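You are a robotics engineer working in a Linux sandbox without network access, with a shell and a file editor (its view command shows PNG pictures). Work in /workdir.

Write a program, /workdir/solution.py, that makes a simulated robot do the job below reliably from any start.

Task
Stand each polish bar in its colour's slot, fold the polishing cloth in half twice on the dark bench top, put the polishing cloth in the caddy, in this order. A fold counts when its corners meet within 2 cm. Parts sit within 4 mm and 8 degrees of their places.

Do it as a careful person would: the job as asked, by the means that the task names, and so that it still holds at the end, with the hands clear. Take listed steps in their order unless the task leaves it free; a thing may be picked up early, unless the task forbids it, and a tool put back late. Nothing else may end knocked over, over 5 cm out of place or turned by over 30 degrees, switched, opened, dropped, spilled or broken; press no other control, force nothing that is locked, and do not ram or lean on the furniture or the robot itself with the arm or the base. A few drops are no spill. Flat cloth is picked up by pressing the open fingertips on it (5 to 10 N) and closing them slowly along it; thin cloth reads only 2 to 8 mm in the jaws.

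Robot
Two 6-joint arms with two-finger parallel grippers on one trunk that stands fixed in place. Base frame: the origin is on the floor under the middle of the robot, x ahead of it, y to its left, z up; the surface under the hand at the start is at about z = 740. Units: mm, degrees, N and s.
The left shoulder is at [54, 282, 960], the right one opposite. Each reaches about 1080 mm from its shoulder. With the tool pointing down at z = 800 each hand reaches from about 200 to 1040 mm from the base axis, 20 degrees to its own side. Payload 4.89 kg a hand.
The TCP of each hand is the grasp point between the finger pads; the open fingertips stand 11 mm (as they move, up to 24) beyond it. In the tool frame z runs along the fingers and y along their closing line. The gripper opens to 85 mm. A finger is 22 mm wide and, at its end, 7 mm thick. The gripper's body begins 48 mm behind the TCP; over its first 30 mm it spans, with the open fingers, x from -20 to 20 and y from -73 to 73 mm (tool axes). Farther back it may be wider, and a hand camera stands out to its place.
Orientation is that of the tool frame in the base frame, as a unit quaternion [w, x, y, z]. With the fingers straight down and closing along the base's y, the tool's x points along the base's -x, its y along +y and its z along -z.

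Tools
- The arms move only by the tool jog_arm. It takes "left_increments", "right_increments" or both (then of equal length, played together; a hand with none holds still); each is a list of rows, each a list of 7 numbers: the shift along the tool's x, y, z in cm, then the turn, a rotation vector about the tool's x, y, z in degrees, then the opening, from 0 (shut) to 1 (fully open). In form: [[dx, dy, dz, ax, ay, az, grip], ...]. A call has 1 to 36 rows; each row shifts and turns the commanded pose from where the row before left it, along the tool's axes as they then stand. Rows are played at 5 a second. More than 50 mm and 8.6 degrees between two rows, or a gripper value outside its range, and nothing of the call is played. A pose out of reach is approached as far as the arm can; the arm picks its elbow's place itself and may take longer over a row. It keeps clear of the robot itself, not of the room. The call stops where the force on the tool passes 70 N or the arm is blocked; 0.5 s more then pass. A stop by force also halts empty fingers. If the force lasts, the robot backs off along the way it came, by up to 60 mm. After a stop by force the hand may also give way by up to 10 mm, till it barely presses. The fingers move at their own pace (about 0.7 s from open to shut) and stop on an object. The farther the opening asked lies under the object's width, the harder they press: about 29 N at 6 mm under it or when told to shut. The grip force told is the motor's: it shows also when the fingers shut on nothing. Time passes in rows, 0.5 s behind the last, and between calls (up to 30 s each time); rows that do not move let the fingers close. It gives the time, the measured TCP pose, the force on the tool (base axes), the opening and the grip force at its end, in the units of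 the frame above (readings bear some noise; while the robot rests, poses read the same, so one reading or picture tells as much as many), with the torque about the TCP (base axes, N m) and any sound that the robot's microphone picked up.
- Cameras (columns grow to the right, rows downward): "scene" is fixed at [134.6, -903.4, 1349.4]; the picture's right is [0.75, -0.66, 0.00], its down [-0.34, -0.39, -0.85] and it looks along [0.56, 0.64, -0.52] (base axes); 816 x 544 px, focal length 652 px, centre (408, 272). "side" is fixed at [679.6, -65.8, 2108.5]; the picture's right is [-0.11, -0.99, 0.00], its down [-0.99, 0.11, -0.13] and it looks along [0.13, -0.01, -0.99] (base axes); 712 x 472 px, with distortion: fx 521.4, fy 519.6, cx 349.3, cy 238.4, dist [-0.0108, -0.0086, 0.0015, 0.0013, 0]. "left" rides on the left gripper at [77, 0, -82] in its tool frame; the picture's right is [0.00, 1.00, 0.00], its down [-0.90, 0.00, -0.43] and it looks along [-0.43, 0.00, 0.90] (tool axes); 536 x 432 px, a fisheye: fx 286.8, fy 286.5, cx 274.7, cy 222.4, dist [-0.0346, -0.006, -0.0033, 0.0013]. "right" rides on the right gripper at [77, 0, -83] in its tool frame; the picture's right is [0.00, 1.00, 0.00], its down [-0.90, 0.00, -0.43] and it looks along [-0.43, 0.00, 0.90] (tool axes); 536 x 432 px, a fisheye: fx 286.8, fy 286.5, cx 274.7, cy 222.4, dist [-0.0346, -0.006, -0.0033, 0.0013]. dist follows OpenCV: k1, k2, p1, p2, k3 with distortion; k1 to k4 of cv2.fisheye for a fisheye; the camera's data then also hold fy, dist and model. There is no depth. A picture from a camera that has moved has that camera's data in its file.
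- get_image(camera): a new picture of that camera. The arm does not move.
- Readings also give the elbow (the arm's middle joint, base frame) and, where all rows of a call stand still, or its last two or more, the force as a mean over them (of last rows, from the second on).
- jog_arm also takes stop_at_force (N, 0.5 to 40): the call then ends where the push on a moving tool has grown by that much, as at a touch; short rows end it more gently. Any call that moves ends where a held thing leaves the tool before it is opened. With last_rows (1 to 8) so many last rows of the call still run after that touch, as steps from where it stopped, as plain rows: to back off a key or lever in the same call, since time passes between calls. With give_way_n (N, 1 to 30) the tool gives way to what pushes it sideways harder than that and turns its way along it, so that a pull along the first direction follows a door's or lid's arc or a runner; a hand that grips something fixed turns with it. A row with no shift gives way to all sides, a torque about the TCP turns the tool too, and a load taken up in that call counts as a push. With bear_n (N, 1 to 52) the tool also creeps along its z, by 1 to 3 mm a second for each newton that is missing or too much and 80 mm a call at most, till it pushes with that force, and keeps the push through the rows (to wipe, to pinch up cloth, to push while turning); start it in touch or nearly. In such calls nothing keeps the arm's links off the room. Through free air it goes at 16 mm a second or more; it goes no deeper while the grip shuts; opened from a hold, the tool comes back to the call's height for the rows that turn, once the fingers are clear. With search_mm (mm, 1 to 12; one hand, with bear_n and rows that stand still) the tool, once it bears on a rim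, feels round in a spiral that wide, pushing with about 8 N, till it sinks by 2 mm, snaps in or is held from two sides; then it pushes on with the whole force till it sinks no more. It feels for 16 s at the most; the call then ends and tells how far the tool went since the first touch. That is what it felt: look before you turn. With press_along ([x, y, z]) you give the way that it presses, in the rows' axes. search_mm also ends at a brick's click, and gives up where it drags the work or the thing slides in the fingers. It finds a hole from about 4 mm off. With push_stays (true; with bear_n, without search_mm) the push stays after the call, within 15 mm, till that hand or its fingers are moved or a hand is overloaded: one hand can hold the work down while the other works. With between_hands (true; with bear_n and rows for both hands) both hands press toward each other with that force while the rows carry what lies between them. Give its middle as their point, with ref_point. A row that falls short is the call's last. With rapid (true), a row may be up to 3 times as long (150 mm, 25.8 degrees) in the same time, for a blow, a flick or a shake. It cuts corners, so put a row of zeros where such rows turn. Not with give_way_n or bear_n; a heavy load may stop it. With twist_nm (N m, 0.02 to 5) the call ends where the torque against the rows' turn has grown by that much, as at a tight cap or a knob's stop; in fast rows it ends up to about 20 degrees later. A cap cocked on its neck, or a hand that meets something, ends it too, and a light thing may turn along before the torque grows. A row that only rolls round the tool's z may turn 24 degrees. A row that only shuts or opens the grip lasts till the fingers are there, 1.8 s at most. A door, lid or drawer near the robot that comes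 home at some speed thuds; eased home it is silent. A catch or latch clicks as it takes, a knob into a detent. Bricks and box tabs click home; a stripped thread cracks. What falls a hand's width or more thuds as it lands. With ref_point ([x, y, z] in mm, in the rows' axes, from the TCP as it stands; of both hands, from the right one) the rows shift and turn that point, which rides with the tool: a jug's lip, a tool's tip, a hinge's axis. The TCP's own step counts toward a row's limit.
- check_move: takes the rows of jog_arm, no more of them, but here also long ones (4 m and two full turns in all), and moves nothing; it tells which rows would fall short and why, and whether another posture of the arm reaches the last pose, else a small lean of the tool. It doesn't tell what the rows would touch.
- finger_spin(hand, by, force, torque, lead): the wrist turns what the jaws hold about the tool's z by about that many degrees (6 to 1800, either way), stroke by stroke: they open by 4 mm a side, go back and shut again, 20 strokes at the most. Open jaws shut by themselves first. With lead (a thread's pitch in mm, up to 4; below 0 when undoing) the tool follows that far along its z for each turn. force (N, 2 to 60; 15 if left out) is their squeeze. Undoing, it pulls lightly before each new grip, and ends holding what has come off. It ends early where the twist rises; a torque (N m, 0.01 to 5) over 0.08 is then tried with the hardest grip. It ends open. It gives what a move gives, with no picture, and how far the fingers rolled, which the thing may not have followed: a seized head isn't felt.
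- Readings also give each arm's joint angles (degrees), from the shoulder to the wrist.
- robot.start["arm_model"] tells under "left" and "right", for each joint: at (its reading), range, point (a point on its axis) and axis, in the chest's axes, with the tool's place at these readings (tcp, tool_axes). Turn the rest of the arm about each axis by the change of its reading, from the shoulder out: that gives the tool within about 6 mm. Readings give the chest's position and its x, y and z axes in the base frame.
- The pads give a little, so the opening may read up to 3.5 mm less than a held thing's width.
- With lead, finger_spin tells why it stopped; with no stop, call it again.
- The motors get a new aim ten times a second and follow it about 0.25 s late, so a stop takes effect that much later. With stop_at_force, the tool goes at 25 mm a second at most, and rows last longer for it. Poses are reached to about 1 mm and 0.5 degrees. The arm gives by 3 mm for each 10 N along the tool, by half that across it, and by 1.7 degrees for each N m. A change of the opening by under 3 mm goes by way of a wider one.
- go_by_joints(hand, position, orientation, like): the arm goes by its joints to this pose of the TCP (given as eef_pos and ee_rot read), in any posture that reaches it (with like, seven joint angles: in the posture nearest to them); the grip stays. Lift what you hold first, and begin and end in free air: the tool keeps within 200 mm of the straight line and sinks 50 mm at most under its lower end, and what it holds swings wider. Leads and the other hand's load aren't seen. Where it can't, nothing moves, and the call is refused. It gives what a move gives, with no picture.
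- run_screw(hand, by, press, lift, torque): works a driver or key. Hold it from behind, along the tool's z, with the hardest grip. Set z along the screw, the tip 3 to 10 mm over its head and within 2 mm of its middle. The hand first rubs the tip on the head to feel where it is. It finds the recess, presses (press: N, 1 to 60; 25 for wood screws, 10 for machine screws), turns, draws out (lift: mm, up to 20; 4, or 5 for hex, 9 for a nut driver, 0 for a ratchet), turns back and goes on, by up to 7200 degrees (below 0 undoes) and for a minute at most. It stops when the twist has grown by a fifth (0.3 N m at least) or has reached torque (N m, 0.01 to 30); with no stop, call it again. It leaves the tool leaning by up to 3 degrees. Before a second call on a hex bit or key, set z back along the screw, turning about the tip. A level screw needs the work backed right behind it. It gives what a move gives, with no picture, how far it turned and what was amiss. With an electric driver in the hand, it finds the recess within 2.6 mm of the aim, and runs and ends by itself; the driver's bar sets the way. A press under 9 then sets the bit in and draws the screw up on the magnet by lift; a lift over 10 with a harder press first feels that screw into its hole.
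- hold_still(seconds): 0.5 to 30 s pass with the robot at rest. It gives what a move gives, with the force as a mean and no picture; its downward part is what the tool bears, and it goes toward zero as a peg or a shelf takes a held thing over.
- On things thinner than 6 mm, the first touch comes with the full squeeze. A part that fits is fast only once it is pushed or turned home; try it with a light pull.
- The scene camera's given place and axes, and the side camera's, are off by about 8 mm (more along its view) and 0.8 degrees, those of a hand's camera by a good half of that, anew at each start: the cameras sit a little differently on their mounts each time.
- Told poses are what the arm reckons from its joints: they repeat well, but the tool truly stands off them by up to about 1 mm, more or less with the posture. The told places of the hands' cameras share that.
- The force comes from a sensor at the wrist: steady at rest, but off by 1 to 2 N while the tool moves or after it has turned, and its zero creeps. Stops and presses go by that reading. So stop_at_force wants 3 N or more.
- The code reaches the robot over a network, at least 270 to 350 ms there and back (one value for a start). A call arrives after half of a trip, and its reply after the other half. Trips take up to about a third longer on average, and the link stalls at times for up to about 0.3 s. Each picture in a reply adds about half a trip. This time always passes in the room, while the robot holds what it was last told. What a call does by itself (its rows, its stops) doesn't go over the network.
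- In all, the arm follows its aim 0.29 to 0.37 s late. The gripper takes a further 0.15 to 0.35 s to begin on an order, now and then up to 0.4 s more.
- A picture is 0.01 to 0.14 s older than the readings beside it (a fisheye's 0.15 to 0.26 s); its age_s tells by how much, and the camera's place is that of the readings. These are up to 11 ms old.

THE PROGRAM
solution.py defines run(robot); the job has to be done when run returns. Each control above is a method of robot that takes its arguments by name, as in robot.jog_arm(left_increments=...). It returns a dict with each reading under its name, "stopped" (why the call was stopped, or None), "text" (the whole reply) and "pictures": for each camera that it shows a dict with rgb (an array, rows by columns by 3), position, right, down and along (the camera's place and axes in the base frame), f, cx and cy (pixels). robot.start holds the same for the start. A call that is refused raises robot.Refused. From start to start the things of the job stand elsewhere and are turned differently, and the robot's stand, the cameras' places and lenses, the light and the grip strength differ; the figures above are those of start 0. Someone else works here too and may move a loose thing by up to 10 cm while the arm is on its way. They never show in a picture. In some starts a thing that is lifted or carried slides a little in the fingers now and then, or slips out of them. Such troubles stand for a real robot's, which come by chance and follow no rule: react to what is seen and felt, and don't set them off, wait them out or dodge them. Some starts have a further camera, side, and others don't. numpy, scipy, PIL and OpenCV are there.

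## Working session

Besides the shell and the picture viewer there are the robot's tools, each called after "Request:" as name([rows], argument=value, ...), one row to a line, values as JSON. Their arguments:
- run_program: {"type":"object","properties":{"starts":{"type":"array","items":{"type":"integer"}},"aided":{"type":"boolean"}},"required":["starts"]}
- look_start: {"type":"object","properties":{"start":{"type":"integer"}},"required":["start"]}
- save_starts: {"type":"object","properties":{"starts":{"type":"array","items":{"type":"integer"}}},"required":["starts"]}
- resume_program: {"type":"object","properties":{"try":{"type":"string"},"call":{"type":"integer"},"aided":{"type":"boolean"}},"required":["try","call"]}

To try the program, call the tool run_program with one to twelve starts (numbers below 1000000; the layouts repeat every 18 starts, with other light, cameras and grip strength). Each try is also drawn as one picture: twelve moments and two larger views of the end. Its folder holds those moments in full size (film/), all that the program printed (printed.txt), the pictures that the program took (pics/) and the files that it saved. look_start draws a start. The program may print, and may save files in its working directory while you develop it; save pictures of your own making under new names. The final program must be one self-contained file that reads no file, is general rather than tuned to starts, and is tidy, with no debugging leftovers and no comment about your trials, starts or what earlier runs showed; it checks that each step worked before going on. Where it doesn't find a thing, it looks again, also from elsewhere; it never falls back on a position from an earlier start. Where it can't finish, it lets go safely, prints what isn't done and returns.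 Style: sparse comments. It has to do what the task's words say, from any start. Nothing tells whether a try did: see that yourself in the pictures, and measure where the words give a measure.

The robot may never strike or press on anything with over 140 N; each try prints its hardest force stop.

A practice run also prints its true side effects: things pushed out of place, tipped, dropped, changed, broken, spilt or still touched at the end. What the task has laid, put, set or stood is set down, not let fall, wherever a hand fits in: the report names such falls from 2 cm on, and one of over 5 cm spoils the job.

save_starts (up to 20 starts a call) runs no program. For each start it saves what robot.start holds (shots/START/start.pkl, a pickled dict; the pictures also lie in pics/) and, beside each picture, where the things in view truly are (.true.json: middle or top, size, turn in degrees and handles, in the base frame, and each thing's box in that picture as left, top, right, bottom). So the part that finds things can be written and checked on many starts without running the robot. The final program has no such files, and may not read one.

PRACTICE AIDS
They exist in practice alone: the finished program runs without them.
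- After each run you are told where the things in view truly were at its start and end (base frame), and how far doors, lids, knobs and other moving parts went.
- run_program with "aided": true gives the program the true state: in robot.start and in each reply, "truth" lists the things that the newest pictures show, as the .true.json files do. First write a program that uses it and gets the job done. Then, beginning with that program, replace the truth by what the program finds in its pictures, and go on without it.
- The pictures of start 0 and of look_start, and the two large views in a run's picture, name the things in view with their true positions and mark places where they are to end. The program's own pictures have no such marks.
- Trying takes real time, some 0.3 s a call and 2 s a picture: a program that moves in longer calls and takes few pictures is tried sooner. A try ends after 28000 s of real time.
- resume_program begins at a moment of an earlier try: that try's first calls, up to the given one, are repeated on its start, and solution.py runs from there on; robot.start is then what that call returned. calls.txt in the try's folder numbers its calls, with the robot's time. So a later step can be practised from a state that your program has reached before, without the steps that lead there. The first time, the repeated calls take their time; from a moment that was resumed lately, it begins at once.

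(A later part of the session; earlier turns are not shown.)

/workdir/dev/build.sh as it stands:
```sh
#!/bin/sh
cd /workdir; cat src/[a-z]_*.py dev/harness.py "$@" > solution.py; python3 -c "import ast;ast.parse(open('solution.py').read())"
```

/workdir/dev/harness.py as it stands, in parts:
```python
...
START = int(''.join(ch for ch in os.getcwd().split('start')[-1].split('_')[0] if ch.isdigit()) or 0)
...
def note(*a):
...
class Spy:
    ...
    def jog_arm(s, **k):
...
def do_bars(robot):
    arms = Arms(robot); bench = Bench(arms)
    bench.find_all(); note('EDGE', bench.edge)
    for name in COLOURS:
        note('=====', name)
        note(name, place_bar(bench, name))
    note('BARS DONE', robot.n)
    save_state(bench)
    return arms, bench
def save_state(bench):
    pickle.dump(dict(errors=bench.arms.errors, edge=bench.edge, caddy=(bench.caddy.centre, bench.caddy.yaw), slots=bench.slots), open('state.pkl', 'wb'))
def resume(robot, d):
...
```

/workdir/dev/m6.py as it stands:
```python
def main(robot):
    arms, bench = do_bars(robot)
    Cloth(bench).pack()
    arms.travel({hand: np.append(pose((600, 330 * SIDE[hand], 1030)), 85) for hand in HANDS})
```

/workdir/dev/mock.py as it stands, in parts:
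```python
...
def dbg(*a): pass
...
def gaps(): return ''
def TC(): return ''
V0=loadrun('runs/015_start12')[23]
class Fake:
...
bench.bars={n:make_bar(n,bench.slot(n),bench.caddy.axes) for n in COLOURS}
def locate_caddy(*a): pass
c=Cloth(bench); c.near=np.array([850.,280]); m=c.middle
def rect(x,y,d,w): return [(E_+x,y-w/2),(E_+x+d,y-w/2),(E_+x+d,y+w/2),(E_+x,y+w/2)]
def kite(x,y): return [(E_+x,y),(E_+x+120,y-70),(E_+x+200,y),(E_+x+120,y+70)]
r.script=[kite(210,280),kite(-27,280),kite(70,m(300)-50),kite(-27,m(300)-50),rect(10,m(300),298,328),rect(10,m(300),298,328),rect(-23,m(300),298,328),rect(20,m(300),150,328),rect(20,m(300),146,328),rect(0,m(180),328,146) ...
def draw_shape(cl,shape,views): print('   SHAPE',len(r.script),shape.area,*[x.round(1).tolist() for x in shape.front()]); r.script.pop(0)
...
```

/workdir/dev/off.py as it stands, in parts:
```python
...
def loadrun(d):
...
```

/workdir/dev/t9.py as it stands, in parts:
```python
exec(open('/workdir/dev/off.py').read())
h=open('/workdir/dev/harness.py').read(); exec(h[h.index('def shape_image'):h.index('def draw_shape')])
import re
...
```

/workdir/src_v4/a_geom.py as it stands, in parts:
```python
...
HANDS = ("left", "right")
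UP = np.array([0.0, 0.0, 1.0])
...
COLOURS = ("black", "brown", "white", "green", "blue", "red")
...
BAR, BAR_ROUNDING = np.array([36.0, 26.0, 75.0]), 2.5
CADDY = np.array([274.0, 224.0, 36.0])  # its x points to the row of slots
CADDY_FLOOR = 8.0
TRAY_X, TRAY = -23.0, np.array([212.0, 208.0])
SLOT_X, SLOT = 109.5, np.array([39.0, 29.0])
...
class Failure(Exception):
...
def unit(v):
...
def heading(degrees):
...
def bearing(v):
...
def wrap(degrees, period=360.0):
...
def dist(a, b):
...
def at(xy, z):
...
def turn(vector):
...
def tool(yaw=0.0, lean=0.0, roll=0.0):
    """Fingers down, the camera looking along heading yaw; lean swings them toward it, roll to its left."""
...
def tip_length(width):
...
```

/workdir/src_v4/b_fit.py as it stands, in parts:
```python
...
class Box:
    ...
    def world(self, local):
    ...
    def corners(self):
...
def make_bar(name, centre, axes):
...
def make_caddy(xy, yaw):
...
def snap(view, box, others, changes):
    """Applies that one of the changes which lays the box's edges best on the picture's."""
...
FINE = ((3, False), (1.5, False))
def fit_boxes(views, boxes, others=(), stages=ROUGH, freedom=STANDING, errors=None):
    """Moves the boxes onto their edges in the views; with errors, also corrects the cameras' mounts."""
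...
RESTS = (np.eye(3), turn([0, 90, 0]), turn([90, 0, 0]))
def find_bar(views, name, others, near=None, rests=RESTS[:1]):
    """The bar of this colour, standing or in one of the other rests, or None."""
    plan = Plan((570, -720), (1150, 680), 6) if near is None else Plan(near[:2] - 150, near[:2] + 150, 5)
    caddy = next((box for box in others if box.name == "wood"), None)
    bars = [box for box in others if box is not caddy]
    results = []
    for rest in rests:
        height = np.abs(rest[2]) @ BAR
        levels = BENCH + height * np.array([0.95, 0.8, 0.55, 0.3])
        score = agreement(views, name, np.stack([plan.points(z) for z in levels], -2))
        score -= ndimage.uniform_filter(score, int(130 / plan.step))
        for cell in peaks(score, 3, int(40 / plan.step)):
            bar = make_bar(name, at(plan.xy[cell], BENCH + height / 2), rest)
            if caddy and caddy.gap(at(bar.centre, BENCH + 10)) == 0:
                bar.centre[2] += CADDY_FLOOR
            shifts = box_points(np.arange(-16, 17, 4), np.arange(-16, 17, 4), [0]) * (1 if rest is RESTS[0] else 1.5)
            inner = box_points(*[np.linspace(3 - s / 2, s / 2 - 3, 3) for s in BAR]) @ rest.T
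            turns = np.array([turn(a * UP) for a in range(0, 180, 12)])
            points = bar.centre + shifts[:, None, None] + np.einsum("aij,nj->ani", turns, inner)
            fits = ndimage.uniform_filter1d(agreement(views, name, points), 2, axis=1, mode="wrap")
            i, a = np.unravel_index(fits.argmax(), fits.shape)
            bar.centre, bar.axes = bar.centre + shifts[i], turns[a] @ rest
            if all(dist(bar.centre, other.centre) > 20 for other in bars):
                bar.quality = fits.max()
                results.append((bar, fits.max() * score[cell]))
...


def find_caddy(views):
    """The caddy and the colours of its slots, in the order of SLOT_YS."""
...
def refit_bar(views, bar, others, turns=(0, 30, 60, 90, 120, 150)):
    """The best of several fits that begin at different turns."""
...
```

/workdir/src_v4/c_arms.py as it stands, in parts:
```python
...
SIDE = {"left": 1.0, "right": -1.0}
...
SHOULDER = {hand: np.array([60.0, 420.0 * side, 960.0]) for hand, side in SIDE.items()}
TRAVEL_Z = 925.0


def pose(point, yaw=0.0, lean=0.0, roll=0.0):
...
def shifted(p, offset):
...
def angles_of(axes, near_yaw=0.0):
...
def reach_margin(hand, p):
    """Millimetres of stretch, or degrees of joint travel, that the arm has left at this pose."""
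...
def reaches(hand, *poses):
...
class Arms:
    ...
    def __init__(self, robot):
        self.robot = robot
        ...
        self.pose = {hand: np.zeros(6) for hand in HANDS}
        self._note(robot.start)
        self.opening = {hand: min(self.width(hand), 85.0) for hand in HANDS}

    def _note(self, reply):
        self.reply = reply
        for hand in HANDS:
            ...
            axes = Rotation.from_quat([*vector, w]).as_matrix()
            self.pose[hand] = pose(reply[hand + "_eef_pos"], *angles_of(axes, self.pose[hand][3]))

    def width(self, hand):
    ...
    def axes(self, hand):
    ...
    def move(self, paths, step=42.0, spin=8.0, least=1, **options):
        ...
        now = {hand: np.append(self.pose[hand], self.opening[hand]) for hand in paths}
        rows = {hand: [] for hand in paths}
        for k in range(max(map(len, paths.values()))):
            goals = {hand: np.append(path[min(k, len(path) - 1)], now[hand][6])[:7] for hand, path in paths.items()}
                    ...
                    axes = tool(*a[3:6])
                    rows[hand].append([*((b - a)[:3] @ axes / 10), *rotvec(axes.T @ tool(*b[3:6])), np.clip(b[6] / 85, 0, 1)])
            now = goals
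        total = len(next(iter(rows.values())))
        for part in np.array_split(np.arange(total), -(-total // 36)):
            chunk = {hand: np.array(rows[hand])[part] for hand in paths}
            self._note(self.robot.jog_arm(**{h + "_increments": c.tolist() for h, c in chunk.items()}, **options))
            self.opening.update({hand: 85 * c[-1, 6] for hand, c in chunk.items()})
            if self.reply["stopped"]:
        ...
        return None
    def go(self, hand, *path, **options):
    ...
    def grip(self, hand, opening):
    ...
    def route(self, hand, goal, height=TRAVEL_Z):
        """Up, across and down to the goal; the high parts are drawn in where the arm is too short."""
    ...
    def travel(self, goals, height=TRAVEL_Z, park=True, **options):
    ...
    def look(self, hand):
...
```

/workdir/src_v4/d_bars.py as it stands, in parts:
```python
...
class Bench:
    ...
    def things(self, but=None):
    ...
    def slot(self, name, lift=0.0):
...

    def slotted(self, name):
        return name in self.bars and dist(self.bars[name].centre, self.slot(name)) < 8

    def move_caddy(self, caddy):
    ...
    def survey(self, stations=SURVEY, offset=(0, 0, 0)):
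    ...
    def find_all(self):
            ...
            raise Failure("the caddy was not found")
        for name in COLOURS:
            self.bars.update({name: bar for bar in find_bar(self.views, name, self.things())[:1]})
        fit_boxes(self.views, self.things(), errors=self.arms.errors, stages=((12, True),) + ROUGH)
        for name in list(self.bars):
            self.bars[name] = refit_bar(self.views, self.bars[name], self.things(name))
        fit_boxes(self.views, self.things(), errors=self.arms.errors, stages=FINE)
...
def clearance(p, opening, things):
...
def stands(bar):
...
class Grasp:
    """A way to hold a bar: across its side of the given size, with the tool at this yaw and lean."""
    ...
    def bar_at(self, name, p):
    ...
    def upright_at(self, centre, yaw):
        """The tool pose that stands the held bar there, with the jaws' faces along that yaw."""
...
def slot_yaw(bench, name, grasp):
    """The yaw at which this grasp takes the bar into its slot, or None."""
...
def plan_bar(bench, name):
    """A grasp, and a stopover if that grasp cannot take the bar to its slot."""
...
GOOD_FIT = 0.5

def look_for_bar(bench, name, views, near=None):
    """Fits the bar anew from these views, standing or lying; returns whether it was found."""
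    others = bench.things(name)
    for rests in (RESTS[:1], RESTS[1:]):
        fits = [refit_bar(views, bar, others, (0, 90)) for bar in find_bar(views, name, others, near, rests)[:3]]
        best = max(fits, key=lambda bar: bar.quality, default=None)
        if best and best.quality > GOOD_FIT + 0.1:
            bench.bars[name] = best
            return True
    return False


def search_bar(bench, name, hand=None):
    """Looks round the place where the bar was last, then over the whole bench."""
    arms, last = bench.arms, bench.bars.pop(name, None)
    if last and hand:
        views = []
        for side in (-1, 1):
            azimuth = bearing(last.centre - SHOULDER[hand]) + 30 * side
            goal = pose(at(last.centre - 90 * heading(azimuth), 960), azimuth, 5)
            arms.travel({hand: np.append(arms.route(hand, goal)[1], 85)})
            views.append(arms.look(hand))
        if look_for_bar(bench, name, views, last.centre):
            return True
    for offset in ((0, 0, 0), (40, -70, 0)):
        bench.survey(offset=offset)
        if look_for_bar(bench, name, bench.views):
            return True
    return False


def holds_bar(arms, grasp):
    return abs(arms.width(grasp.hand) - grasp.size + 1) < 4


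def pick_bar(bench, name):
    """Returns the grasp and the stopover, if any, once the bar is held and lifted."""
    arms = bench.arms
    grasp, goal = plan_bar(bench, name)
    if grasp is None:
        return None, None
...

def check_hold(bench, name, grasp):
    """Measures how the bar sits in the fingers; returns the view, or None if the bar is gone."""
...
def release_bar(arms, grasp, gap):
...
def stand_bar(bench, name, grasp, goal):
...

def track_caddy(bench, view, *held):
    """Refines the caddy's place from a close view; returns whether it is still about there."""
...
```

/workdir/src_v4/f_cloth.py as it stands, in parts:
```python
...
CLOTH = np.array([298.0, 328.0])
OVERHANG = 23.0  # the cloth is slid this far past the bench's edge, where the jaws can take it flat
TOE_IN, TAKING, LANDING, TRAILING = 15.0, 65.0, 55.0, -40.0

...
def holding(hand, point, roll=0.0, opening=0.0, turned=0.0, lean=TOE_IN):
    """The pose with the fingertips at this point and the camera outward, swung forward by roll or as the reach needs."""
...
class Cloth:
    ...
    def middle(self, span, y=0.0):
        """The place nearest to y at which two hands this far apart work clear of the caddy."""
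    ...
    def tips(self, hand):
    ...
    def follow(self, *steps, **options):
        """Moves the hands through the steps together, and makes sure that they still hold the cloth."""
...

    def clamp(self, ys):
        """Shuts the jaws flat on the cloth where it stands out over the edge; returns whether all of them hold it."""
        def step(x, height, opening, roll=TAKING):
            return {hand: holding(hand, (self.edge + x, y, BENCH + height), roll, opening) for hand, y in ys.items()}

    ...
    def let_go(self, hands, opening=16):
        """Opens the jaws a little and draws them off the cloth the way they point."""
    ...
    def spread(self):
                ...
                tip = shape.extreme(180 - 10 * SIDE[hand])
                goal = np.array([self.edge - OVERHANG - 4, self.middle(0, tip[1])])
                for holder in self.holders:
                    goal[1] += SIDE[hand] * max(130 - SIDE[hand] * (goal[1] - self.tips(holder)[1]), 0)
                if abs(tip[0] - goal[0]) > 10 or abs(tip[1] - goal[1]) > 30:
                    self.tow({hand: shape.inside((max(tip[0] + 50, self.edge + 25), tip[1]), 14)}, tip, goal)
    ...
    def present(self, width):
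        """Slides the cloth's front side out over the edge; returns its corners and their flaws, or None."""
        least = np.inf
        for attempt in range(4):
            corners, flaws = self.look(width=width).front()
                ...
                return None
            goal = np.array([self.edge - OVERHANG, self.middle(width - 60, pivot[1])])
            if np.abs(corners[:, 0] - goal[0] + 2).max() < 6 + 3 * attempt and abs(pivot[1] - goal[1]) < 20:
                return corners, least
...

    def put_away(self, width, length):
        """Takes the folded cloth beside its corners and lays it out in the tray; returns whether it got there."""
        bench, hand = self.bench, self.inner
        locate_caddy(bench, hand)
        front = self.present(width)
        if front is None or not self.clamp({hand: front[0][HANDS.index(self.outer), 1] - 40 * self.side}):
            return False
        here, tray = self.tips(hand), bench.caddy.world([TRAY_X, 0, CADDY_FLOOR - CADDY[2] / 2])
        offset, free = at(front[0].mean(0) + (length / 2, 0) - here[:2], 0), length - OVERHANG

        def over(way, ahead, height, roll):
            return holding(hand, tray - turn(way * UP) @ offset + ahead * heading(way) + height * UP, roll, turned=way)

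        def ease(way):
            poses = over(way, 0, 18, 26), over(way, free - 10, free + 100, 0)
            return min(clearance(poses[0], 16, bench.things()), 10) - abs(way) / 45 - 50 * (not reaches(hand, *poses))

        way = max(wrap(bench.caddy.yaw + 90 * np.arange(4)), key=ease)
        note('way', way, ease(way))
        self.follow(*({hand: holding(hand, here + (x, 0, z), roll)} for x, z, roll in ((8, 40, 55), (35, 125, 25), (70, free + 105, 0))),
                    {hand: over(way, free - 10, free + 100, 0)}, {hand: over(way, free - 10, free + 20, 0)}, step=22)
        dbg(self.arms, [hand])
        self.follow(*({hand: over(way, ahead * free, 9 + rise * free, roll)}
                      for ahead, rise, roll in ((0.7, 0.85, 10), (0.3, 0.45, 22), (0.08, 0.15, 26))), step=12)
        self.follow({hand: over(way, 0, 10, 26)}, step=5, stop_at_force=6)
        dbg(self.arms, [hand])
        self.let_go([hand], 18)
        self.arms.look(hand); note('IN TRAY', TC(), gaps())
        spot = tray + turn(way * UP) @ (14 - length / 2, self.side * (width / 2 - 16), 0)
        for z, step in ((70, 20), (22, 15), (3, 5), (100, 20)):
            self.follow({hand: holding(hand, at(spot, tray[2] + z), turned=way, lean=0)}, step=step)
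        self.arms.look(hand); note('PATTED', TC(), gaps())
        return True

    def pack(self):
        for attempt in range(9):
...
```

```bash
cd /workdir && python - <<'EOF'
def sub(p,*pairs):
    s=open(p).read()
    for a,b in pairs:
        assert s.count(a)==1,(p,a,s.count(a))
        s=s.replace(a,b)
    open(p,'w').write(s)
sub('src/c_arms.py',
('''        rows = {hand: [] for hand in paths}
''','''        rows, yaws = {hand: [] for hand in paths}, {hand: [] for hand in paths}
'''),
(''' np.clip(b[6] / 85, 0, 1)])
''',''' np.clip(b[6] / 85, 0, 1)])
                    yaws[hand].append(b[3])
'''),
('''            self._note(self.robot.jog_arm(**{h + "_increments": c.tolist() for h, c in chunk.items()}, **options))
''','''            reply = self.robot.jog_arm(**{h + "_increments": c.tolist() for h, c in chunk.items()}, **options)
            self._note(reply, {hand: (self.pose[hand][3] + yaws[hand][part[-1]]) / 2 for hand in paths})
'''),
('''        self._note(robot.start)
''','''        self._note(robot.start, {})
'''),
('''    def _note(self, reply):
''','''    def _note(self, reply, near_yaws):
'''),
('''*angles_of(axes, self.pose[hand][3]))''','''*angles_of(axes, near_yaws.get(hand, self.pose[hand][3])))'''),
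('''TRAVEL_Z = 925.0
''','''TRAVEL_Z, REACH = 925.0, 985.0
'''))
sub('src/b_fit.py',
('''    """The bar of this colour, standing or in one of the other rests, or None."""
''','''    """Places within reach where the bar of this colour may be, the likeliest first."""
'''),
('''        score -= ndimage.uniform_filter(score, int(130 / plan.step))
''','''        score -= ndimage.uniform_filter(score, int(130 / plan.step))
        score *= np.min([np.linalg.norm(plan.xy - shoulder[:2], axis=-1) for shoulder in SHOULDER.values()], 0) < REACH
'''))
s=open('src/d_bars.py').read()
head=s[:s.index('def look_for_bar')]
new='''def look_for_bar(bench, name, views, near=None):
    """Fits the bar anew from these views, standing or lying; returns whether it was found."""
    others, best, best_score = bench.things(name), None, 0.3
    for rests in (RESTS[:1], RESTS[1:]):
        for bar in find_bar(views, name, others, near, rests)[:3] * (best_score < 0.65):
            fit = refit_bar(views, bar, others, (0, 90, 45, 135))
            if fit.quality > GOOD_FIT + 0.1 and fit.quality * bar.quality > best_score:
                best, best_score = fit, fit.quality * bar.quality
    note('found', best, best_score)
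    if best:
        bench.bars[name] = best
    return best is not None


def search_bar(bench, name, hand=None, near=None):
    """Looks round the place where the bar was last, then over the whole bench."""
    arms = bench.arms
    bench.bars.pop(name, None)
    if hand:
        views = []
        for side in (-1, 1):
            azimuth = bearing(near - SHOULDER[hand]) + 30 * side
            goal = pose(at(near - 90 * heading(azimuth), 960), azimuth, 5)
            arms.travel({hand: np.append(arms.route(hand, goal)[1], 85)})
            views.append(arms.look(hand))
        if look_for_bar(bench, name, views, near):
            return True
    for offset in ((0, 0, 0), (40, -70, 0)):
        bench.survey(offset=offset)
        if look_for_bar(bench, name, bench.views):
            return True
    return False


def holds_bar(arms, grasp):
    return abs(arms.width(grasp.hand) - grasp.size + 1) < 4


def pick_bar(bench, name, grasp):
    """Returns the grasp as it was made once the bar is held and lifted, else None."""
    arms, hand, bar = bench.arms, grasp.hand, bench.bars[name]
    arms.travel({hand: np.append(grasp.hover, 70)})
    fit = refit_bar([arms.look(hand)], bar, bench.things(name), (0, 25, -25))
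    note('refit', fit, bar)
    if fit.quality > GOOD_FIT:
        bench.bars[name] = fit
        yaw = grasp.pose[3] + wrap(bearing(fit.axes[:, grasp.side]) + 90 - grasp.pose[3], 180)
        grasp = Grasp(hand, fit, grasp.side, yaw, grasp.pose[4], grasp.depth)
        if dist(fit.centre, bar.centre) > 12 or reach_margin(hand, grasp.pose) < -5:
            return None
        arms.go(hand, np.append(grasp.hover, grasp.opening), shifted(grasp.pose, (0, 0, 26 if stands(fit) else 44)), step=25)
        if not arms.go(hand, grasp.pose, step=5, stop_at_force=8):
            arms.grip(hand, 0)
            if holds_bar(arms, grasp):
                arms.go(hand, shifted(arms.pose[hand], (0, 0, 12)), grasp.hover, step=20)
                if holds_bar(arms, grasp):
                    return grasp
            else:
                arms.grip(hand, grasp.opening)
        arms.go(hand, grasp.hover)
    search_bar(bench, name, hand, bar.centre)
    return None


'''
mid=s[s.index('def check_hold'):s.index('def track_caddy')]
new2='''def track_caddy(bench, view, leeway, *held):
    """Refines the caddy's place from one view; returns whether it is still within the leeway."""
    fit, others = make_caddy(bench.caddy.centre, bench.caddy.yaw), [*bench.bars.values(), *held]
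    snap(view, fit, others, [(x, y, 0, 0, 0, a) for x in range(-6, 7, 2) for y in range(-6, 7, 2) for a in (-1.5, 0, 1.5)])
    fit_boxes([view], [fit], others, stages=FINE)
    note('caddy', fit, bench.caddy)
    if fit.quality < GOOD_FIT or dist(fit.centre, bench.caddy.centre) > leeway:
        return False
    bench.move_caddy(fit)
    return True


def locate_caddy(bench, hand):
    """Looks at the caddy from above and, if it is no longer in its place, from round about; returns the first view."""
    arms, views = bench.arms, []
    for x, y, z in ((-50, 0, 960), (-90, 130, 1030), (-90, -130, 1030), (40, 0, 1030)):
        goal = pose(at(bench.caddy.centre + (x, y, 0), z), 0, 4)
        arms.travel({hand: np.append(arms.route(hand, goal)[1], 85 * (arms.opening[hand] > 0))})
        views.append(arms.look(hand))
        if len(views) == 1 and track_caddy(bench, views[0], 12):
            return views[0]
    caddy = find_caddy(views)
    if caddy is None:
        raise Failure("the caddy was lost from sight")
    fit_boxes(views, [caddy])
    note('RELOCATED', caddy)
    bench.move_caddy(caddy)
    return views[0]


def tipped(p, pivot, degrees):
    """The pose swung about its closing line through the pivot."""
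    swing = turn(-degrees * heading(p[3] + 90))
    return pose(pivot + swing @ (p[:3] - pivot), p[3], p[4] + degrees)


def slot_bar(bench, name, grasp):
    """Takes the held bar into its slot as far as the fingers fit, after a miss with one edge first; returns whether it got in."""
    arms, hand = bench.arms, grasp.hand
    yaw, depth = slot_yaw(bench, name, grasp), CADDY[2] - CADDY_FLOOR
    bench.bars.pop(name)
    crowded = any(dist(bar.centre, bench.slot(name)) < 50 for bar in bench.bars.values())

    def above(lift, ahead=0.0, aside=0.0):
        angle = yaw + wrap(bench.caddy.yaw - yaw, 180)
        return grasp.upright_at(bench.slot(name, lift) + ahead * heading(angle) + aside * heading(angle + 90), angle)

    arms.travel({hand: above(depth + 52)}, height=TRAVEL_Z + 10, step=32)
    for attempt, (tilt, aside) in enumerate(((0, 0), (14, 0), (14, 1.5), (14, -1.5), (0, 0), (14, 3), (14, -3))):
        view = check_hold(bench, name, grasp)
        if view and (attempt == 4 or not track_caddy(bench, view, 4, grasp.bar_at(name, arms.pose[hand]))):
            locate_caddy(bench, hand)
            arms.travel({hand: above(depth + 52)}, step=32)
            view = check_hold(bench, name, grasp)
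        if view is None:
            return False
        entered = above(depth - 6, -tilt / 10, aside)
        edge = bench.slot(name, depth - BAR[2] / 2) - SLOT[0] / 2 * heading(entered[3])
        entry = shifted(tipped(entered, edge, tilt), tilt / 2 * heading(entered[3]))
        fingertips = above(0)[:3] + tip_length(grasp.size) * tool(*above(0)[3:])[:, 2]
        lift = max(bench.slot(name, BAR[2] / 2)[2] - 2 - fingertips[2], 0) if crowded else -3
        arms.go(hand, shifted(entry, 45 * UP), shifted(entry, 16 * UP), step=20)
        righting = [tipped(entered, edge, angle) for angle in range(tilt, -1, -7)]
        arms.go(hand, shifted(entry, 12 * UP), entry, *righting, above(lift, 0, aside), step=5, spin=3, stop_at_force=6)
        short = arms.pose[hand][2] - above(0)[2]
        note('short', short, lift)
        if short < depth - 11 and holds_bar(arms, grasp):
            release_bar(arms, grasp, 4.5)
            return in_slot(bench, name, arms.look(hand))
        arms.go(hand, shifted(arms.pose[hand], 25 * UP), above(depth + 30), step=15)
    stand_bar(bench, name, grasp, grasp.upright_at(bench.tray() + UP * BAR[2] / 2, yaw))
    return False


def in_slot(bench, name, view):
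    bar = make_bar(name, bench.slot(name), bench.caddy.axes)
    snap(view, bar, bench.things(name), [(x, y, z, 0, 0, 0) for x in (-2, 0, 2) for y in (-2, 0, 2) for z in range(0, 30, 2)])
    fit_boxes([view], [bar], bench.things(name), stages=FINE, freedom=np.array([2, 2, 2, 0, 0, 0]))
    note('in slot', bar)
    if bar.quality > 0.4 and dist(bar.centre, bench.slot(name)) < 7:
        bench.bars[name] = make_bar(name, bench.slot(name), bench.caddy.axes)
        return True
    return False


def place_bar(bench, name):
    """Returns whether the bar stands in its slot; it is picked up anew wherever it has slipped to."""
    arms = bench.arms
    if name not in bench.bars:
        search_bar(bench, name)
    for _ in range(8):
        if name not in bench.bars or bench.slotted(name):
            break
        bar, (grasp, goal) = bench.bars[name], plan_bar(bench, name)
        if grasp is None:
            break
        grasp = pick_bar(bench, name, grasp)
        if grasp and not (slot_bar(bench, name, grasp) if goal is None else stand_bar(bench, name, grasp, goal)):
            here = arms.pose[grasp.hand][:3]
            search_bar(bench, name, grasp.hand, here + unit(bar.centre - here) * min(dist(bar.centre, here), 70))
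    return bench.slotted(name)


def place_bars(bench):
    for _ in range(4):
        for name in COLOURS:
            note('=====', name)
            place_bar(bench, name)
        found = [name for name in COLOURS if bench.slotted(name)]
        view = locate_caddy(bench, bench.caddy_hand())
        missing = [name for name in COLOURS if name not in found or not in_slot(bench, name, view)]
        for name in missing:
            search_bar(bench, name, bench.caddy_hand(), bench.slot(name))
        if all(map(bench.slotted, COLOURS)):
            return
    raise Failure("not in its slot: " + ", ".join(name for name in COLOURS if not bench.slotted(name)))
'''
open('src/d_bars.py','w').write(head+new+mid+new2)
sub('src/d_bars.py',
('''    def slotted(self, name):
''','''    def tray(self):
        return self.caddy.world([TRAY_X, 0, CADDY_FLOOR - CADDY[2] / 2])

    def caddy_hand(self):
        return HANDS[int(self.caddy.centre[1] < 0)]

    def slotted(self, name):
'''))
sub('dev/harness.py',
('''    for name in COLOURS:
        note('=====', name)
        note(name, place_bar(bench, name))
    note('BARS DONE', robot.n)
''','''    save_state(bench)
    place_bars(bench)
    note('BARS DONE', robot.n)
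'''))
EOF
sed -n '/^def stand_bar/,/^def track/p' src/d_bars.py
```

```text
def stand_bar(bench, name, grasp, goal):
    arms, hand = bench.arms, grasp.hand
    centre = grasp.bar_at(name, goal).centre
    arms.travel({hand: shifted(goal, (0, 0, 45))}, height=TRAVEL_Z + 15, step=32)
    if check_hold(bench, name, grasp) is None:
        return False
    goal = grasp.upright_at(centre, goal[3])
    arms.go(hand, shifted(goal, (0, 0, 45)), shifted(goal, (0, 0, 10)), step=20)
    arms.go(hand, shifted(goal, (0, 0, -4)), step=5, stop_at_force=5)
    held = holds_bar(arms, grasp)
    bench.bars[name] = grasp.bar_at(name, goal)
    release_bar(arms, grasp, 16)
    return held


def track_caddy(bench, view, leeway, *held):
```

```bash
cd /workdir && cat > dev/sub.py <<'EOF'
def sub(p,*pairs):
    s=open(p).read()
    for a,b in pairs:
        assert s.count(a)==1,(p,a,s.count(a))
        s=s.replace(a,b)
    open(p,'w').write(s)
def between(p,a,b,new):
    s=open(p).read(); i=s.index(a); j=s.index(b,i) if b else len(s)
    open(p,'w').write(s[:i]+new+s[j:])
EOF
python - <<'EOF'
exec(open('dev/sub.py').read())
between('src/d_bars.py','def place_bars',None,'''def place_bars(bench):
    for _ in range(3):
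        for name in COLOURS:
            note('=====', name)
            if not place_bar(bench, name):
                bench.bars.pop(name, None)
        view = locate_caddy(bench, bench.caddy_hand())
        for name in [name for name in bench.bars if not in_slot(bench, name, view)]:
            search_bar(bench, name, bench.caddy_hand(), bench.slot(name))
        if all(map(bench.slotted, COLOURS)):
            return
    raise Failure("not in its slot: " + ", ".join(name for name in COLOURS if not bench.slotted(name)))
''')
sub('src/f_cloth.py',
('''OVERHANG = 23.0  # the cloth is slid this far past the bench's edge, where the jaws can take it flat
''','''OVERHANG = 21.0  # the cloth is slid this far past the bench's edge, where the jaws can take it flat
'''),
('''    def clamp(self, ys):''','''    def clamp(self, ys, lean=TOE_IN):'''),
('''BENCH + height), roll, opening) for hand, y in ys.items()}''','''BENCH + height), roll, opening, lean=lean) for hand, y in ys.items()}'''),
('''                goal = np.array([self.edge - OVERHANG - 4, self.middle(0, tip[1])])''','''                goal = np.array([self.edge - OVERHANG - 3, self.middle(0, tip[1])])'''),
('''if abs(tip[0] - goal[0]) > 10 or''','''if abs(tip[0] - goal[0]) > 8 or'''),
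('''        least = np.inf
        for attempt in range(4):''','''        least, overhang = np.inf, OVERHANG - 4 * (width > 220)
        for attempt in range(5):'''),
('''            goal = np.array([self.edge - OVERHANG, self.middle(width - 60, pivot[1])])
            if np.abs(corners[:, 0] - goal[0] + 2).max() < 6 + 3 * attempt and''','''            goal = np.array([self.edge - overhang, self.middle(width - 60, pivot[1])])
            if np.abs(corners[:, 0] - goal[0] + 0.5).max() < 3 + attempt and'''))
between('src/f_cloth.py','    def put_away','    def pack','''    def put_away(self, width, length):
        """Takes the folded cloth by its open side and lays it out in the tray; returns whether it got hold of it."""
        bench, hand = self.bench, self.inner
        locate_caddy(bench, hand)
        front = self.present(width)
        if front is None or not self.clamp({hand: front[0][:, 1].mean()}, lean=0):
            return False
        here, free = self.tips(hand), length - OVERHANG
        flip = START % 2

        def over(way, ahead, height, roll):
            point = bench.tray() + (ahead + length / 2 - free) * heading(way) + height * UP
            return holding(hand, point, -roll if flip else roll, turned=wrap(way + 180 * flip + 90 * SIDE[hand]) - 90 * SIDE[hand] if 0 else way - 180 * flip, lean=0)

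        def ease(way):
            poses = over(way, 0, 18, 26), over(way, free - 10, free + 100, 0)
            return min(clearance(poses[0], 16, bench.things()), 10) - abs(poses[0][3]) / 45 - 50 * (not reaches(hand, *poses))

        way = max(wrap(bench.caddy.yaw) + 90 * np.arange(-3, 5), key=ease)
        note('way', way, ease(way))
        self.follow(*({hand: holding(hand, here + (x, 0, z), roll, lean=0)} for x, z, roll in ((8, 40, 55), (35, 125, 25), (70, free + 105, 0))),
                    {hand: over(way, free - 10, free + 100, 0)}, {hand: over(way, free - 10, free + 20, 0)}, step=22)
        dbg(self.arms, [hand])
        self.follow(*({hand: over(way, ahead * free, 9 + rise * free, roll)}
                      for ahead, rise, roll in ((0.7, 0.85, 10), (0.3, 0.45, 22), (0.08, 0.15, 26))), step=12)
        self.follow({hand: over(way, 0, 10, 26)}, step=5, stop_at_force=6)
        dbg(self.arms, [hand])
        self.let_go([hand], 18)
        self.arms.look(hand)
        locate_caddy(bench, hand); note('IN TRAY', TC(), gaps())
        return True

''')
sub('src/f_cloth.py',('''turned=wrap(way + 180 * flip + 90 * SIDE[hand]) - 90 * SIDE[hand] if 0 else way - 180 * flip''','turned=way - 180 * flip'))
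sub('dev/mock.py',("V0=loadrun('runs/015_start12')[23]","START=int(sys.argv[4])"),("def locate_caddy(*a): pass","def locate_caddy(*a): pass\nOV=17"),("rect(-23,m(300),298,328)","rect(-16,m(300),298,328)"),("rect(-23,m(180)","rect(-20,m(180)"),("rect(20,m(110),160,146),rect(-23,m(110),160,146)]","rect(20,m(110),160,146),rect(-20,m(110),160,146),rect(-20,m(110),160,146),rect(-20,m(110),160,146)]"),("kite(-27,280)","kite(-22,280)"),("kite(-27,m","kite(-22,m"))
EOF
python dev/mock.py 595 -420 0 1 2>&1 | tail -18;  python dev/mock.py 645 -420 0 0 2>&1 | tail -12; python dev/mock.py 595 -212 180 1 2>&1 | tail -12
```

```text
89 l 14 [442, 91, 978, -90, 5, 20] 85 margin 48 
89 r 14 [442, -91, 978, 90, 5, -20] 85 margin 60 
   SHAPE 3 24270.75 [[573.5, 74.2], [573.5, -74.3]] [1.9, 1.7]
  # front [[573.5, 74.2], [573.5, -74.3]] [1.9, 1.7] 
90 l 12 [560, 480, 1000, -90, 0, 0] 85 margin 48 
90 r 12 [527, 0, 863, 90, 0, -30] 70 margin 48 
91 r 5 [511, 0, 753, 90, 0, -65] 70 margin 25 
92 r 5 [578, 0, 753, 90, 0, -65] 70 margin 26 
93 r 6 [570, 0, 756, 90, 0, -65] 0 margin 29 
  # way 90.0 10.0
94 r 36 [821, -349, 932, 0, 0, 0] 0 margin 31 
95 r 17 [821, -479, 800, 0, 0, 26] 0 margin 41 
96 r 5 [821, -490, 780, 0, 0, 26] 0 margin 41 
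97 r 4 [821, -490, 782, 0, 0, 26] 18 margin 41 
98 r 4 [821, -513, 801, 0, 0, 26] 18 margin 41 
99 r 4 [821, -520, 867, 0, 0, 26] 18 margin 42 
  # IN TRAY  
2.6994041949999996
93 r 5 [628, 0, 753, 90, 0, -65] 70 margin 30 
94 r 6 [620, 0, 756, 90, 0, -65] 0 margin 32 
  # way -90.0 10.0
95 r 21 [758, -143, 1014, 64, 0, 0] 0 margin 34 
96 r 21 [871, -490, 932, 0, 0, 0] 0 margin 38 
97 r 17 [871, -361, 800, 0, 0, -26] 0 margin 39 
98 r 5 [871, -350, 780, 0, 0, -26] 0 margin 39 
99 r 4 [871, -350, 782, 0, 0, -26] 18 margin 39 
100 r 4 [871, -327, 801, 0, 0, -26] 18 margin 39 
101 r 4 [871, -320, 867, 0, 0, -26] 18 margin 39 
  # IN TRAY  
3.0100442469999997
91 r 5 [511, 70, 753, 90, 0, -65] 70 margin 21 
92 r 5 [578, 70, 753, 90, 0, -65] 70 margin 22 
93 r 6 [570, 70, 756, 90, 0, -65] 0 margin 25 
  # way 90.0 10.0
94 r 30 [808, -141, 933, 0, 0, 0] 0 margin 27 
95 r 18 [808, -271, 800, 0, 0, 26] 0 margin 39 
96 r 5 [808, -282, 780, 0, 0, 26] 0 margin 39 
97 r 4 [808, -282, 782, 0, 0, 26] 18 margin 39 
98 r 4 [808, -306, 801, 0, 0, 26] 18 margin 39 
99 r 4 [808, -313, 867, 0, 0, 26] 18 margin 39 
  # IN TRAY  
3.050315091
```

```bash
cd /workdir && sh dev/build.sh dev/m6.py
```

```text
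(no output)
```

Request:
run_program(starts=[7,8,9,10,11,12,13,14], aided=true)

```text
start 7: the program ran to its end; ended at 89 s after 49 calls; force stops 0; side effects: none; picture: runs/019_start7/film.png
truly, at the start (base frame, mm): black polish bar middle [754.0, -264.0, 777.0], turned 171.0 degrees; brown polish bar middle [850.0, 307.0, 777.0], turned -156.0 degrees; white polish bar middle [702.0, -498.0, 777.0], turned -124.0 degrees; green polish bar middle [906.0, 99.0, 777.0], turned -115.0 degrees; blue polish bar middle [729.0, -134.0, 777.0], turned -2.0 degrees; red polish bar middle [720.0, -49.0, 777.0], turned -101.0 degrees; polishing cloth middle [991.0, 208.0, 760.0], its own corners [[898.0, 263.0, 742.0], [956.0, 196.0, 741.0], [940.0, 159.0, 741.0], [1078.0, 273.0, 741.0]], 22% lying open; dark bench top top [995.0, -90.0, 740.0], turned -90.0 degrees; caddy top [871.0, -420.0, 748.0], turned -90.0 degrees; caddy middle [894.0, -420.0, 758.0], turned -90.0 degrees
truly, at the end (base frame, mm): black polish bar middle [1003.0, -333.0, 785.0], turned 90.0 degrees; brown polish bar middle [750.0, 309.0, 777.0], turned 135.0 degrees; white polish bar middle [702.0, -498.0, 777.0], turned -124.0 degrees; green polish bar middle [906.0, 99.0, 777.0], turned -115.0 degrees; blue polish bar middle [729.0, -134.0, 777.0], turned -2.0 degrees; red polish bar middle [720.0, -49.0, 777.0], turned -101.0 degrees; polishing cloth middle [991.0, 208.0, 760.0], its own corners [[898.0, 263.0, 742.0], [956.0, 196.0, 741.0], [940.0, 159.0, 741.0], [1078.0, 273.0, 741.0]], 22% lying open; dark bench top top [995.0, -90.0, 740.0], turned -90.0 degrees; caddy top [871.0, -420.0, 748.0], turned -90.0 degrees; caddy middle [894.0, -420.0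, 758.0], turned -90.0 degrees; leaflet middle [1211.0, -402.0, 873.0], turned -86.0 degrees
^^^^^^^^^^^^^^^
  File "solution.py", line 812, in look_for_bar
    for bar in find_bar(views, name, others, near, rests)[:3] * (best_score < 0.65):
               ~~~~~~~~~~~~~~~~~~~~~~~~~~~~~~~~~~~~~~~~~~~~~~~^~~~~~~~~~~~~~~~~~~~~
TypeError: can't multiply sequence by non-int of type 'numpy.bool'

start 8: the program ran to its end; ended at 255 s after 136 calls; force stops 0; side effects: none; picture: runs/019_start8/film.png
truly, at the start (base frame, mm): black polish bar middle [815.0, -532.0, 777.0], turned 118.0 degrees; brown polish bar middle [903.0, -13.0, 777.0], turned -81.0 degrees; white polish bar middle [681.0, -385.0, 777.0], turned -18.0 degrees; green polish bar middle [707.0, 307.0, 777.0], turned 105.0 degrees; blue polish bar middle [661.0, -570.0, 777.0], turned 34.0 degrees; red polish bar middle [801.0, 410.0, 777.0], turned 70.0 degrees; polishing cloth middle [886.0, 261.0, 757.0], its own corners [[797.0, 323.0, 741.0], [864.0, 269.0, 746.0], [877.0, 194.0, 765.0], [935.0, 363.0, 741.0]], 26% lying open; dark bench top top [945.0, -90.0, 740.0], turned -90.0 degrees; caddy top [808.0, -212.0, 748.0], turned 90.0 degrees; caddy middle [785.0, -212.0, 758.0], turned 90.0 degrees
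truly, at the end (base frame, mm): black polish bar middle [674.0, -299.0, 785.0], turned 90.0 degrees; brown polish bar middle [675.0, -264.0, 785.0], turned -90.0 degrees; white polish bar middle [675.0, -228.0, 785.0], turned -90.0 degrees; green polish bar middle [675.0, -193.0, 785.0], turned 90.0 degrees; blue polish bar middle [676.0, -159.0, 785.0], turned 90.0 degrees; red polish bar middle [676.0, -124.0, 785.0], turned 88.0 degrees; polishing cloth middle [886.0, 261.0, 757.0], its own corners [[797.0, 323.0, 741.0], [864.0, 269.0, 746.0], [877.0, 194.0, 765.0], [935.0, 363.0, 741.0]], 26% lying open; dark bench top top [945.0, -90.0, 740.0], turned -90.0 degrees; caddy top [808.0, -212.0, 748.0], turned 90.0 degrees; caddy middle [785.0, -212.0, 758.0], turned 90.0 degrees
^^^^^^^^^^^^^^^
  File "solution.py", line 812, in look_for_bar
    for bar in find_bar(views, name, others, near, rests)[:3] * (best_score < 0.65):
               ~~~~~~~~~~~~~~~~~~~~~~~~~~~~~~~~~~~~~~~~~~~~~~~^~~~~~~~~~~~~~~~~~~~~
TypeError: can't multiply sequence by non-int of type 'numpy.bool'

start 9: the program ran to its end; ended at 72 s after 40 calls; force stops 0; side effects: none; picture: runs/019_start9/film.png
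truly, at the start (base frame, mm): black polish bar middle [694.0, -463.0, 777.0], turned -24.0 degrees; brown polish bar middle [769.0, 132.0, 777.0], turned -3.0 degrees; white polish bar middle [707.0, -226.0, 777.0], turned 125.0 degrees; green polish bar middle [715.0, 49.0, 777.0], turned 51.0 degrees; blue polish bar middle [739.0, -56.0, 777.0], turned 41.0 degrees; red polish bar middle [901.0, 136.0, 777.0], turned 160.0 degrees; polishing cloth middle [938.0, 340.0, 758.0], its own corners [[880.0, 432.0, 744.0], [918.0, 357.0, 743.0], [890.0, 187.0, 742.0], [1064.0, 374.0, 741.0]], 33% lying open; dark bench top top [995.0, -40.0, 740.0], turned -90.0 degrees; caddy top [871.0, -370.0, 748.0], turned -90.0 degrees; caddy middle [894.0, -370.0, 758.0], turned -90.0 degrees
truly, at the end (base frame, mm): black polish bar middle [1004.0, -284.0, 785.0], turned -90.0 degrees; brown polish bar middle [769.0, 132.0, 777.0], turned -3.0 degrees; white polish bar middle [707.0, -226.0, 777.0], turned 125.0 degrees; green polish bar middle [715.0, 49.0, 777.0], turned 51.0 degrees; blue polish bar middle [739.0, -56.0, 777.0], turned 41.0 degrees; red polish bar middle [901.0, 136.0, 777.0], turned 160.0 degrees; polishing cloth middle [938.0, 340.0, 758.0], its own corners [[880.0, 432.0, 744.0], [918.0, 357.0, 743.0], [890.0, 187.0, 742.0], [1064.0, 374.0, 741.0]], 33% lying open; dark bench top top [995.0, -40.0, 740.0], turned -90.0 degrees; caddy top [871.0, -371.0, 748.0], turned -90.0 degrees; caddy middle [894.0, -371.0, 758.0], turned -90.0 degrees; leaflet middle [1180.0, -333.0, 873.0], turned -96.0 degrees
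^^^^^^^^^^^^^^^
  File "solution.py", line 812, in look_for_bar
    for bar in find_bar(views, name, others, near, rests)[:3] * (best_score < 0.65):
               ~~~~~~~~~~~~~~~~~~~~~~~~~~~~~~~~~~~~~~~~~~~~~~~^~~~~~~~~~~~~~~~~~~~~
TypeError: can't multiply sequence by non-int of type 'numpy.bool'

start 10: the program ran to its end; ended at 93 s after 50 calls; force stops 0; side effects: none; picture: runs/019_start10/film.png
truly, at the start (base frame, mm): black polish bar middle [709.0, -257.0, 777.0], turned -121.0 degrees; brown polish bar middle [748.0, 45.0, 777.0], turned 138.0 degrees; white polish bar middle [838.0, -158.0, 777.0], turned 82.0 degrees; green polish bar middle [850.0, 181.0, 777.0], turned 6.0 degrees; blue polish bar middle [769.0, -42.0, 777.0], turned -13.0 degrees; red polish bar middle [732.0, 143.0, 777.0], turned 20.0 degrees; polishing cloth middle [933.0, 305.0, 758.0], its own corners [[863.0, 377.0, 742.0], [916.0, 321.0, 742.0], [892.0, 249.0, 741.0], [1014.0, 394.0, 741.0]], 25% lying open; dark bench top top [995.0, -40.0, 740.0], turned -90.0 degrees; caddy top [871.0, -370.0, 748.0], turned -90.0 degrees; caddy middle [894.0, -370.0, 758.0], turned -90.0 degrees
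truly, at the end (base frame, mm): black polish bar middle [1003.0, -283.0, 785.0], turned -90.0 degrees; brown polish bar middle [1003.0, -318.0, 785.0], turned 91.0 degrees; white polish bar middle [838.0, -158.0, 777.0], turned 82.0 degrees; green polish bar middle [850.0, 181.0, 777.0], turned 6.0 degrees; blue polish bar middle [769.0, -42.0, 777.0], turned -13.0 degrees; red polish bar middle [732.0, 143.0, 777.0], turned 20.0 degrees; polishing cloth middle [933.0, 305.0, 758.0], its own corners [[863.0, 377.0, 742.0], [916.0, 321.0, 742.0], [892.0, 249.0, 741.0], [1014.0, 394.0, 741.0]], 25% lying open; dark bench top top [995.0, -40.0, 740.0], turned -90.0 degrees; caddy top [871.0, -370.0, 748.0], turned -90.0 degrees; caddy middle [894.0, -370.0, 758.0], turned -90.0 degrees; leaflet middle [1178.0, -321.0, 873.0], turned -96.0 degrees
^^^^^^^^^^^^^^^
  File "solution.py", line 812, in look_for_bar
    for bar in find_bar(views, name, others, near, rests)[:3] * (best_score < 0.65):
               ~~~~~~~~~~~~~~~~~~~~~~~~~~~~~~~~~~~~~~~~~~~~~~~^~~~~~~~~~~~~~~~~~~~~
TypeError: can't multiply sequence by non-int of type 'numpy.bool'

start 11: the program ran to its end; ended at 646 s after 313 calls; force stops 0; side effects: none; picture: runs/019_start11/film.png
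truly, at the start (base frame, mm): black polish bar middle [777.0, 3.0, 777.0], turned 90.0 degrees; brown polish bar middle [888.0, 93.0, 777.0], turned -28.0 degrees; white polish bar middle [697.0, -498.0, 777.0], turned -152.0 degrees; green polish bar middle [740.0, 115.0, 777.0], turned 122.0 degrees; blue polish bar middle [698.0, -2.0, 777.0], turned 75.0 degrees; red polish bar middle [789.0, 185.0, 777.0], turned 47.0 degrees; polishing cloth middle [944.0, 346.0, 759.0], its own corners [[850.0, 393.0, 745.0], [925.0, 344.0, 741.0], [915.0, 269.0, 749.0], [1027.0, 449.0, 741.0]], 26% lying open; dark bench top top [945.0, 10.0, 740.0], turned -90.0 degrees; caddy top [821.0, -320.0, 748.0], turned -90.0 degrees
truly, at the end (base frame, mm): black polish bar middle [951.0, -235.0, 785.0], turned 90.0 degrees; brown polish bar middle [951.0, -269.0, 785.0], turned -90.0 degrees; white polish bar middle [952.0, -305.0, 785.0], turned -90.0 degrees; green polish bar middle [952.0, -339.0, 785.0], turned 88.0 degrees; blue polish bar middle [952.0, -374.0, 785.0], turned 90.0 degrees; red polish bar middle [952.0, -409.0, 785.0], turned 90.0 degrees; polishing cloth middle [823.0, -332.0, 757.0], its own corners [[894.0, -394.0, 760.0], [892.0, -396.0, 759.0], [894.0, -405.0, 752.0], [881.0, -423.0, 749.0]], 24% lying open; dark bench top top [945.0, 10.0, 740.0], turned -90.0 degrees; caddy top [818.0, -321.0, 748.0], turned -90.0 degrees; caddy middle [841.0, -321.0, 758.0], turned -90.0 degrees

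start 12: the program ran to its end; ended at 293 s after 148 calls; force stops 0; side effects: none; picture: runs/019_start12/film.png
truly, at the start (base frame, mm): black polish bar middle [697.0, -39.0, 777.0], turned 99.0 degrees; brown polish bar middle [877.0, 118.0, 777.0], turned -165.0 degrees; white polish bar middle [644.0, -233.0, 777.0], turned -18.0 degrees; green polish bar middle [769.0, 483.0, 777.0], turned 172.0 degrees; blue polish bar middle [763.0, 123.0, 777.0], turned 106.0 degrees; red polish bar middle [915.0, 187.0, 777.0], turned 103.0 degrees; polishing cloth middle [949.0, 301.0, 760.0], its own corners [[869.0, 365.0, 748.0], [929.0, 310.0, 741.0], [901.0, 261.0, 741.0], [1022.0, 372.0, 744.0]], 22% lying open; dark bench top top [945.0, 10.0, 740.0], turned -90.0 degrees; caddy top [821.0, -320.0, 748.0], turned -90.0 degrees; caddy middle [844.0, -320.0, 758.0], turned -90.0 degrees
truly, at the end (base frame, mm): black polish bar middle [952.0, -233.0, 785.0], turned 90.0 degrees; brown polish bar middle [951.0, -269.0, 785.0], turned 90.0 degrees; white polish bar middle [952.0, -303.0, 785.0], turned -89.0 degrees; green polish bar middle [952.0, -339.0, 785.0], turned -90.0 degrees; blue polish bar middle [951.0, -373.0, 785.0], turned 91.0 degrees; red polish bar middle [914.0, 185.0, 777.0], turned 104.0 degrees; polishing cloth middle [949.0, 301.0, 760.0], its own corners [[869.0, 365.0, 748.0], [929.0, 310.0, 741.0], [901.0, 261.0, 741.0], [1022.0, 372.0, 744.0]], 22% lying open; dark bench top top [945.0, 10.0, 740.0], turned -90.0 degrees; caddy top [818.0, -320.0, 748.0], turned -90.0 degrees; caddy middle [841.0, -320.0, 758.0], turned -90.0 degrees; leaflet middle [1128.0, -173.0, 873.0], turned -94.0 degrees
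^^^^^^^^^^^^^^^
  File "solution.py", line 812, in look_for_bar
    for bar in find_bar(views, name, others, near, rests)[:3] * (best_score < 0.65):
               ~~~~~~~~~~~~~~~~~~~~~~~~~~~~~~~~~~~~~~~~~~~~~~~^~~~~~~~~~~~~~~~~~~~~
TypeError: can't multiply sequence by non-int of type 'numpy.bool'

start 13: the program ran to its end; ended at 164 s after 84 calls; force stops 0; side effects: none; picture: runs/019_start13/film.png
truly, at the start (base frame, mm): black polish bar middle [654.0, -347.0, 777.0], turned 107.0 degrees; brown polish bar middle [662.0, 201.0, 777.0], turned 0.0 degrees; white polish bar middle [660.0, -520.0, 777.0], turned -56.0 degrees; green polish bar middle [769.0, 39.0, 777.0], turned 169.0 degrees; blue polish bar middle [714.0, -203.0, 777.0], turned -42.0 degrees; red polish bar middle [836.0, -9.0, 777.0], turned 176.0 degrees; polishing cloth middle [931.0, 307.0, 758.0], its own corners [[859.0, 382.0, 751.0], [917.0, 319.0, 741.0], [893.0, 149.0, 757.0], [1050.0, 365.0, 741.0]], 31% lying open; dark bench top top [945.0, -90.0, 740.0], turned -90.0 degrees; caddy top [821.0, -420.0, 748.0], turned -90.0 degrees; caddy middle [844.0, -420.0, 758.0], turned -90.0 degrees
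truly, at the end (base frame, mm): black polish bar middle [952.0, -507.0, 785.0], turned 90.0 degrees; brown polish bar middle [952.0, -368.0, 785.0], turned -90.0 degrees; white polish bar middle [660.0, -520.0, 777.0], turned -56.0 degrees; green polish bar middle [769.0, 39.0, 777.0], turned 169.0 degrees; blue polish bar middle [714.0, -203.0, 777.0], turned -42.0 degrees; red polish bar middle [836.0, -9.0, 777.0], turned 176.0 degrees; polishing cloth middle [931.0, 307.0, 758.0], its own corners [[859.0, 382.0, 751.0], [917.0, 319.0, 741.0], [893.0, 149.0, 757.0], [1050.0, 365.0, 741.0]], 31% lying open; dark bench top top [945.0, -90.0, 740.0], turned -90.0 degrees; caddy top [820.0, -420.0, 748.0], turned -90.0 degrees; caddy middle [843.0, -420.0, 758.0], turned -90.0 degrees; leaflet middle [1100.0, -271.0, 873.0], turned -89.0 degrees
^^^^^^^^^^^^^^^
  File "solution.py", line 812, in look_for_bar
    for bar in find_bar(views, name, others, near, rests)[:3] * (best_score < 0.65):
               ~~~~~~~~~~~~~~~~~~~~~~~~~~~~~~~~~~~~~~~~~~~~~~~^~~~~~~~~~~~~~~~~~~~~
TypeError: can't multiply sequence by non-int of type 'numpy.bool'

start 14: the program ran to its end; ended at 596 s after 290 calls; force stops 0; side effects: none; picture: runs/019_start14/film.png
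truly, at the start (base frame, mm): black polish bar middle [670.0, -195.0, 777.0], turned -45.0 degrees; brown polish bar middle [813.0, 96.0, 777.0], turned -80.0 degrees; white polish bar middle [651.0, -481.0, 777.0], turned -87.0 degrees; green polish bar middle [720.0, 83.0, 777.0], turned -45.0 degrees; blue polish bar middle [669.0, 142.0, 777.0], turned 108.0 degrees; red polish bar middle [734.0, 245.0, 777.0], turned -100.0 degrees; polishing cloth middle [926.0, 306.0, 759.0], its own corners [[863.0, 397.0, 741.0], [907.0, 321.0, 742.0], [863.0, 197.0, 759.0], [1052.0, 347.0, 741.0]], 29% lying open; dark bench top top [945.0, 10.0, 740.0], turned -90.0 degrees; caddy top [821.0, -320.0, 748.0], turned -90.0 degrees; caddy middle [844.0, -320.0, 758.0], turned -90.0 degrees
truly, at the end (base frame, mm): black polish bar middle [953.0, -233.0, 785.0], turned -90.0 degrees; brown polish bar middle [954.0, -268.0, 785.0], turned -90.0 degrees; white polish bar middle [952.0, -303.0, 785.0], turned -90.0 degrees; green polish bar middle [953.0, -338.0, 785.0], turned -90.0 degrees; blue polish bar middle [953.0, -373.0, 785.0], turned 91.0 degrees; red polish bar middle [953.0, -408.0, 785.0], turned -90.0 degrees; polishing cloth middle [817.0, -314.0, 756.0], its own corners [[876.0, -224.0, 749.0], [808.0, -298.0, 759.0], [893.0, -242.0, 751.0], [890.0, -253.0, 749.0]], 24% lying open; dark bench top top [945.0, 10.0, 740.0], turned -90.0 degrees; caddy top [820.0, -320.0, 748.0], turned -90.0 degrees; caddy middle [843.0, -320.0, 758.0], turned -90.0 degrees
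```

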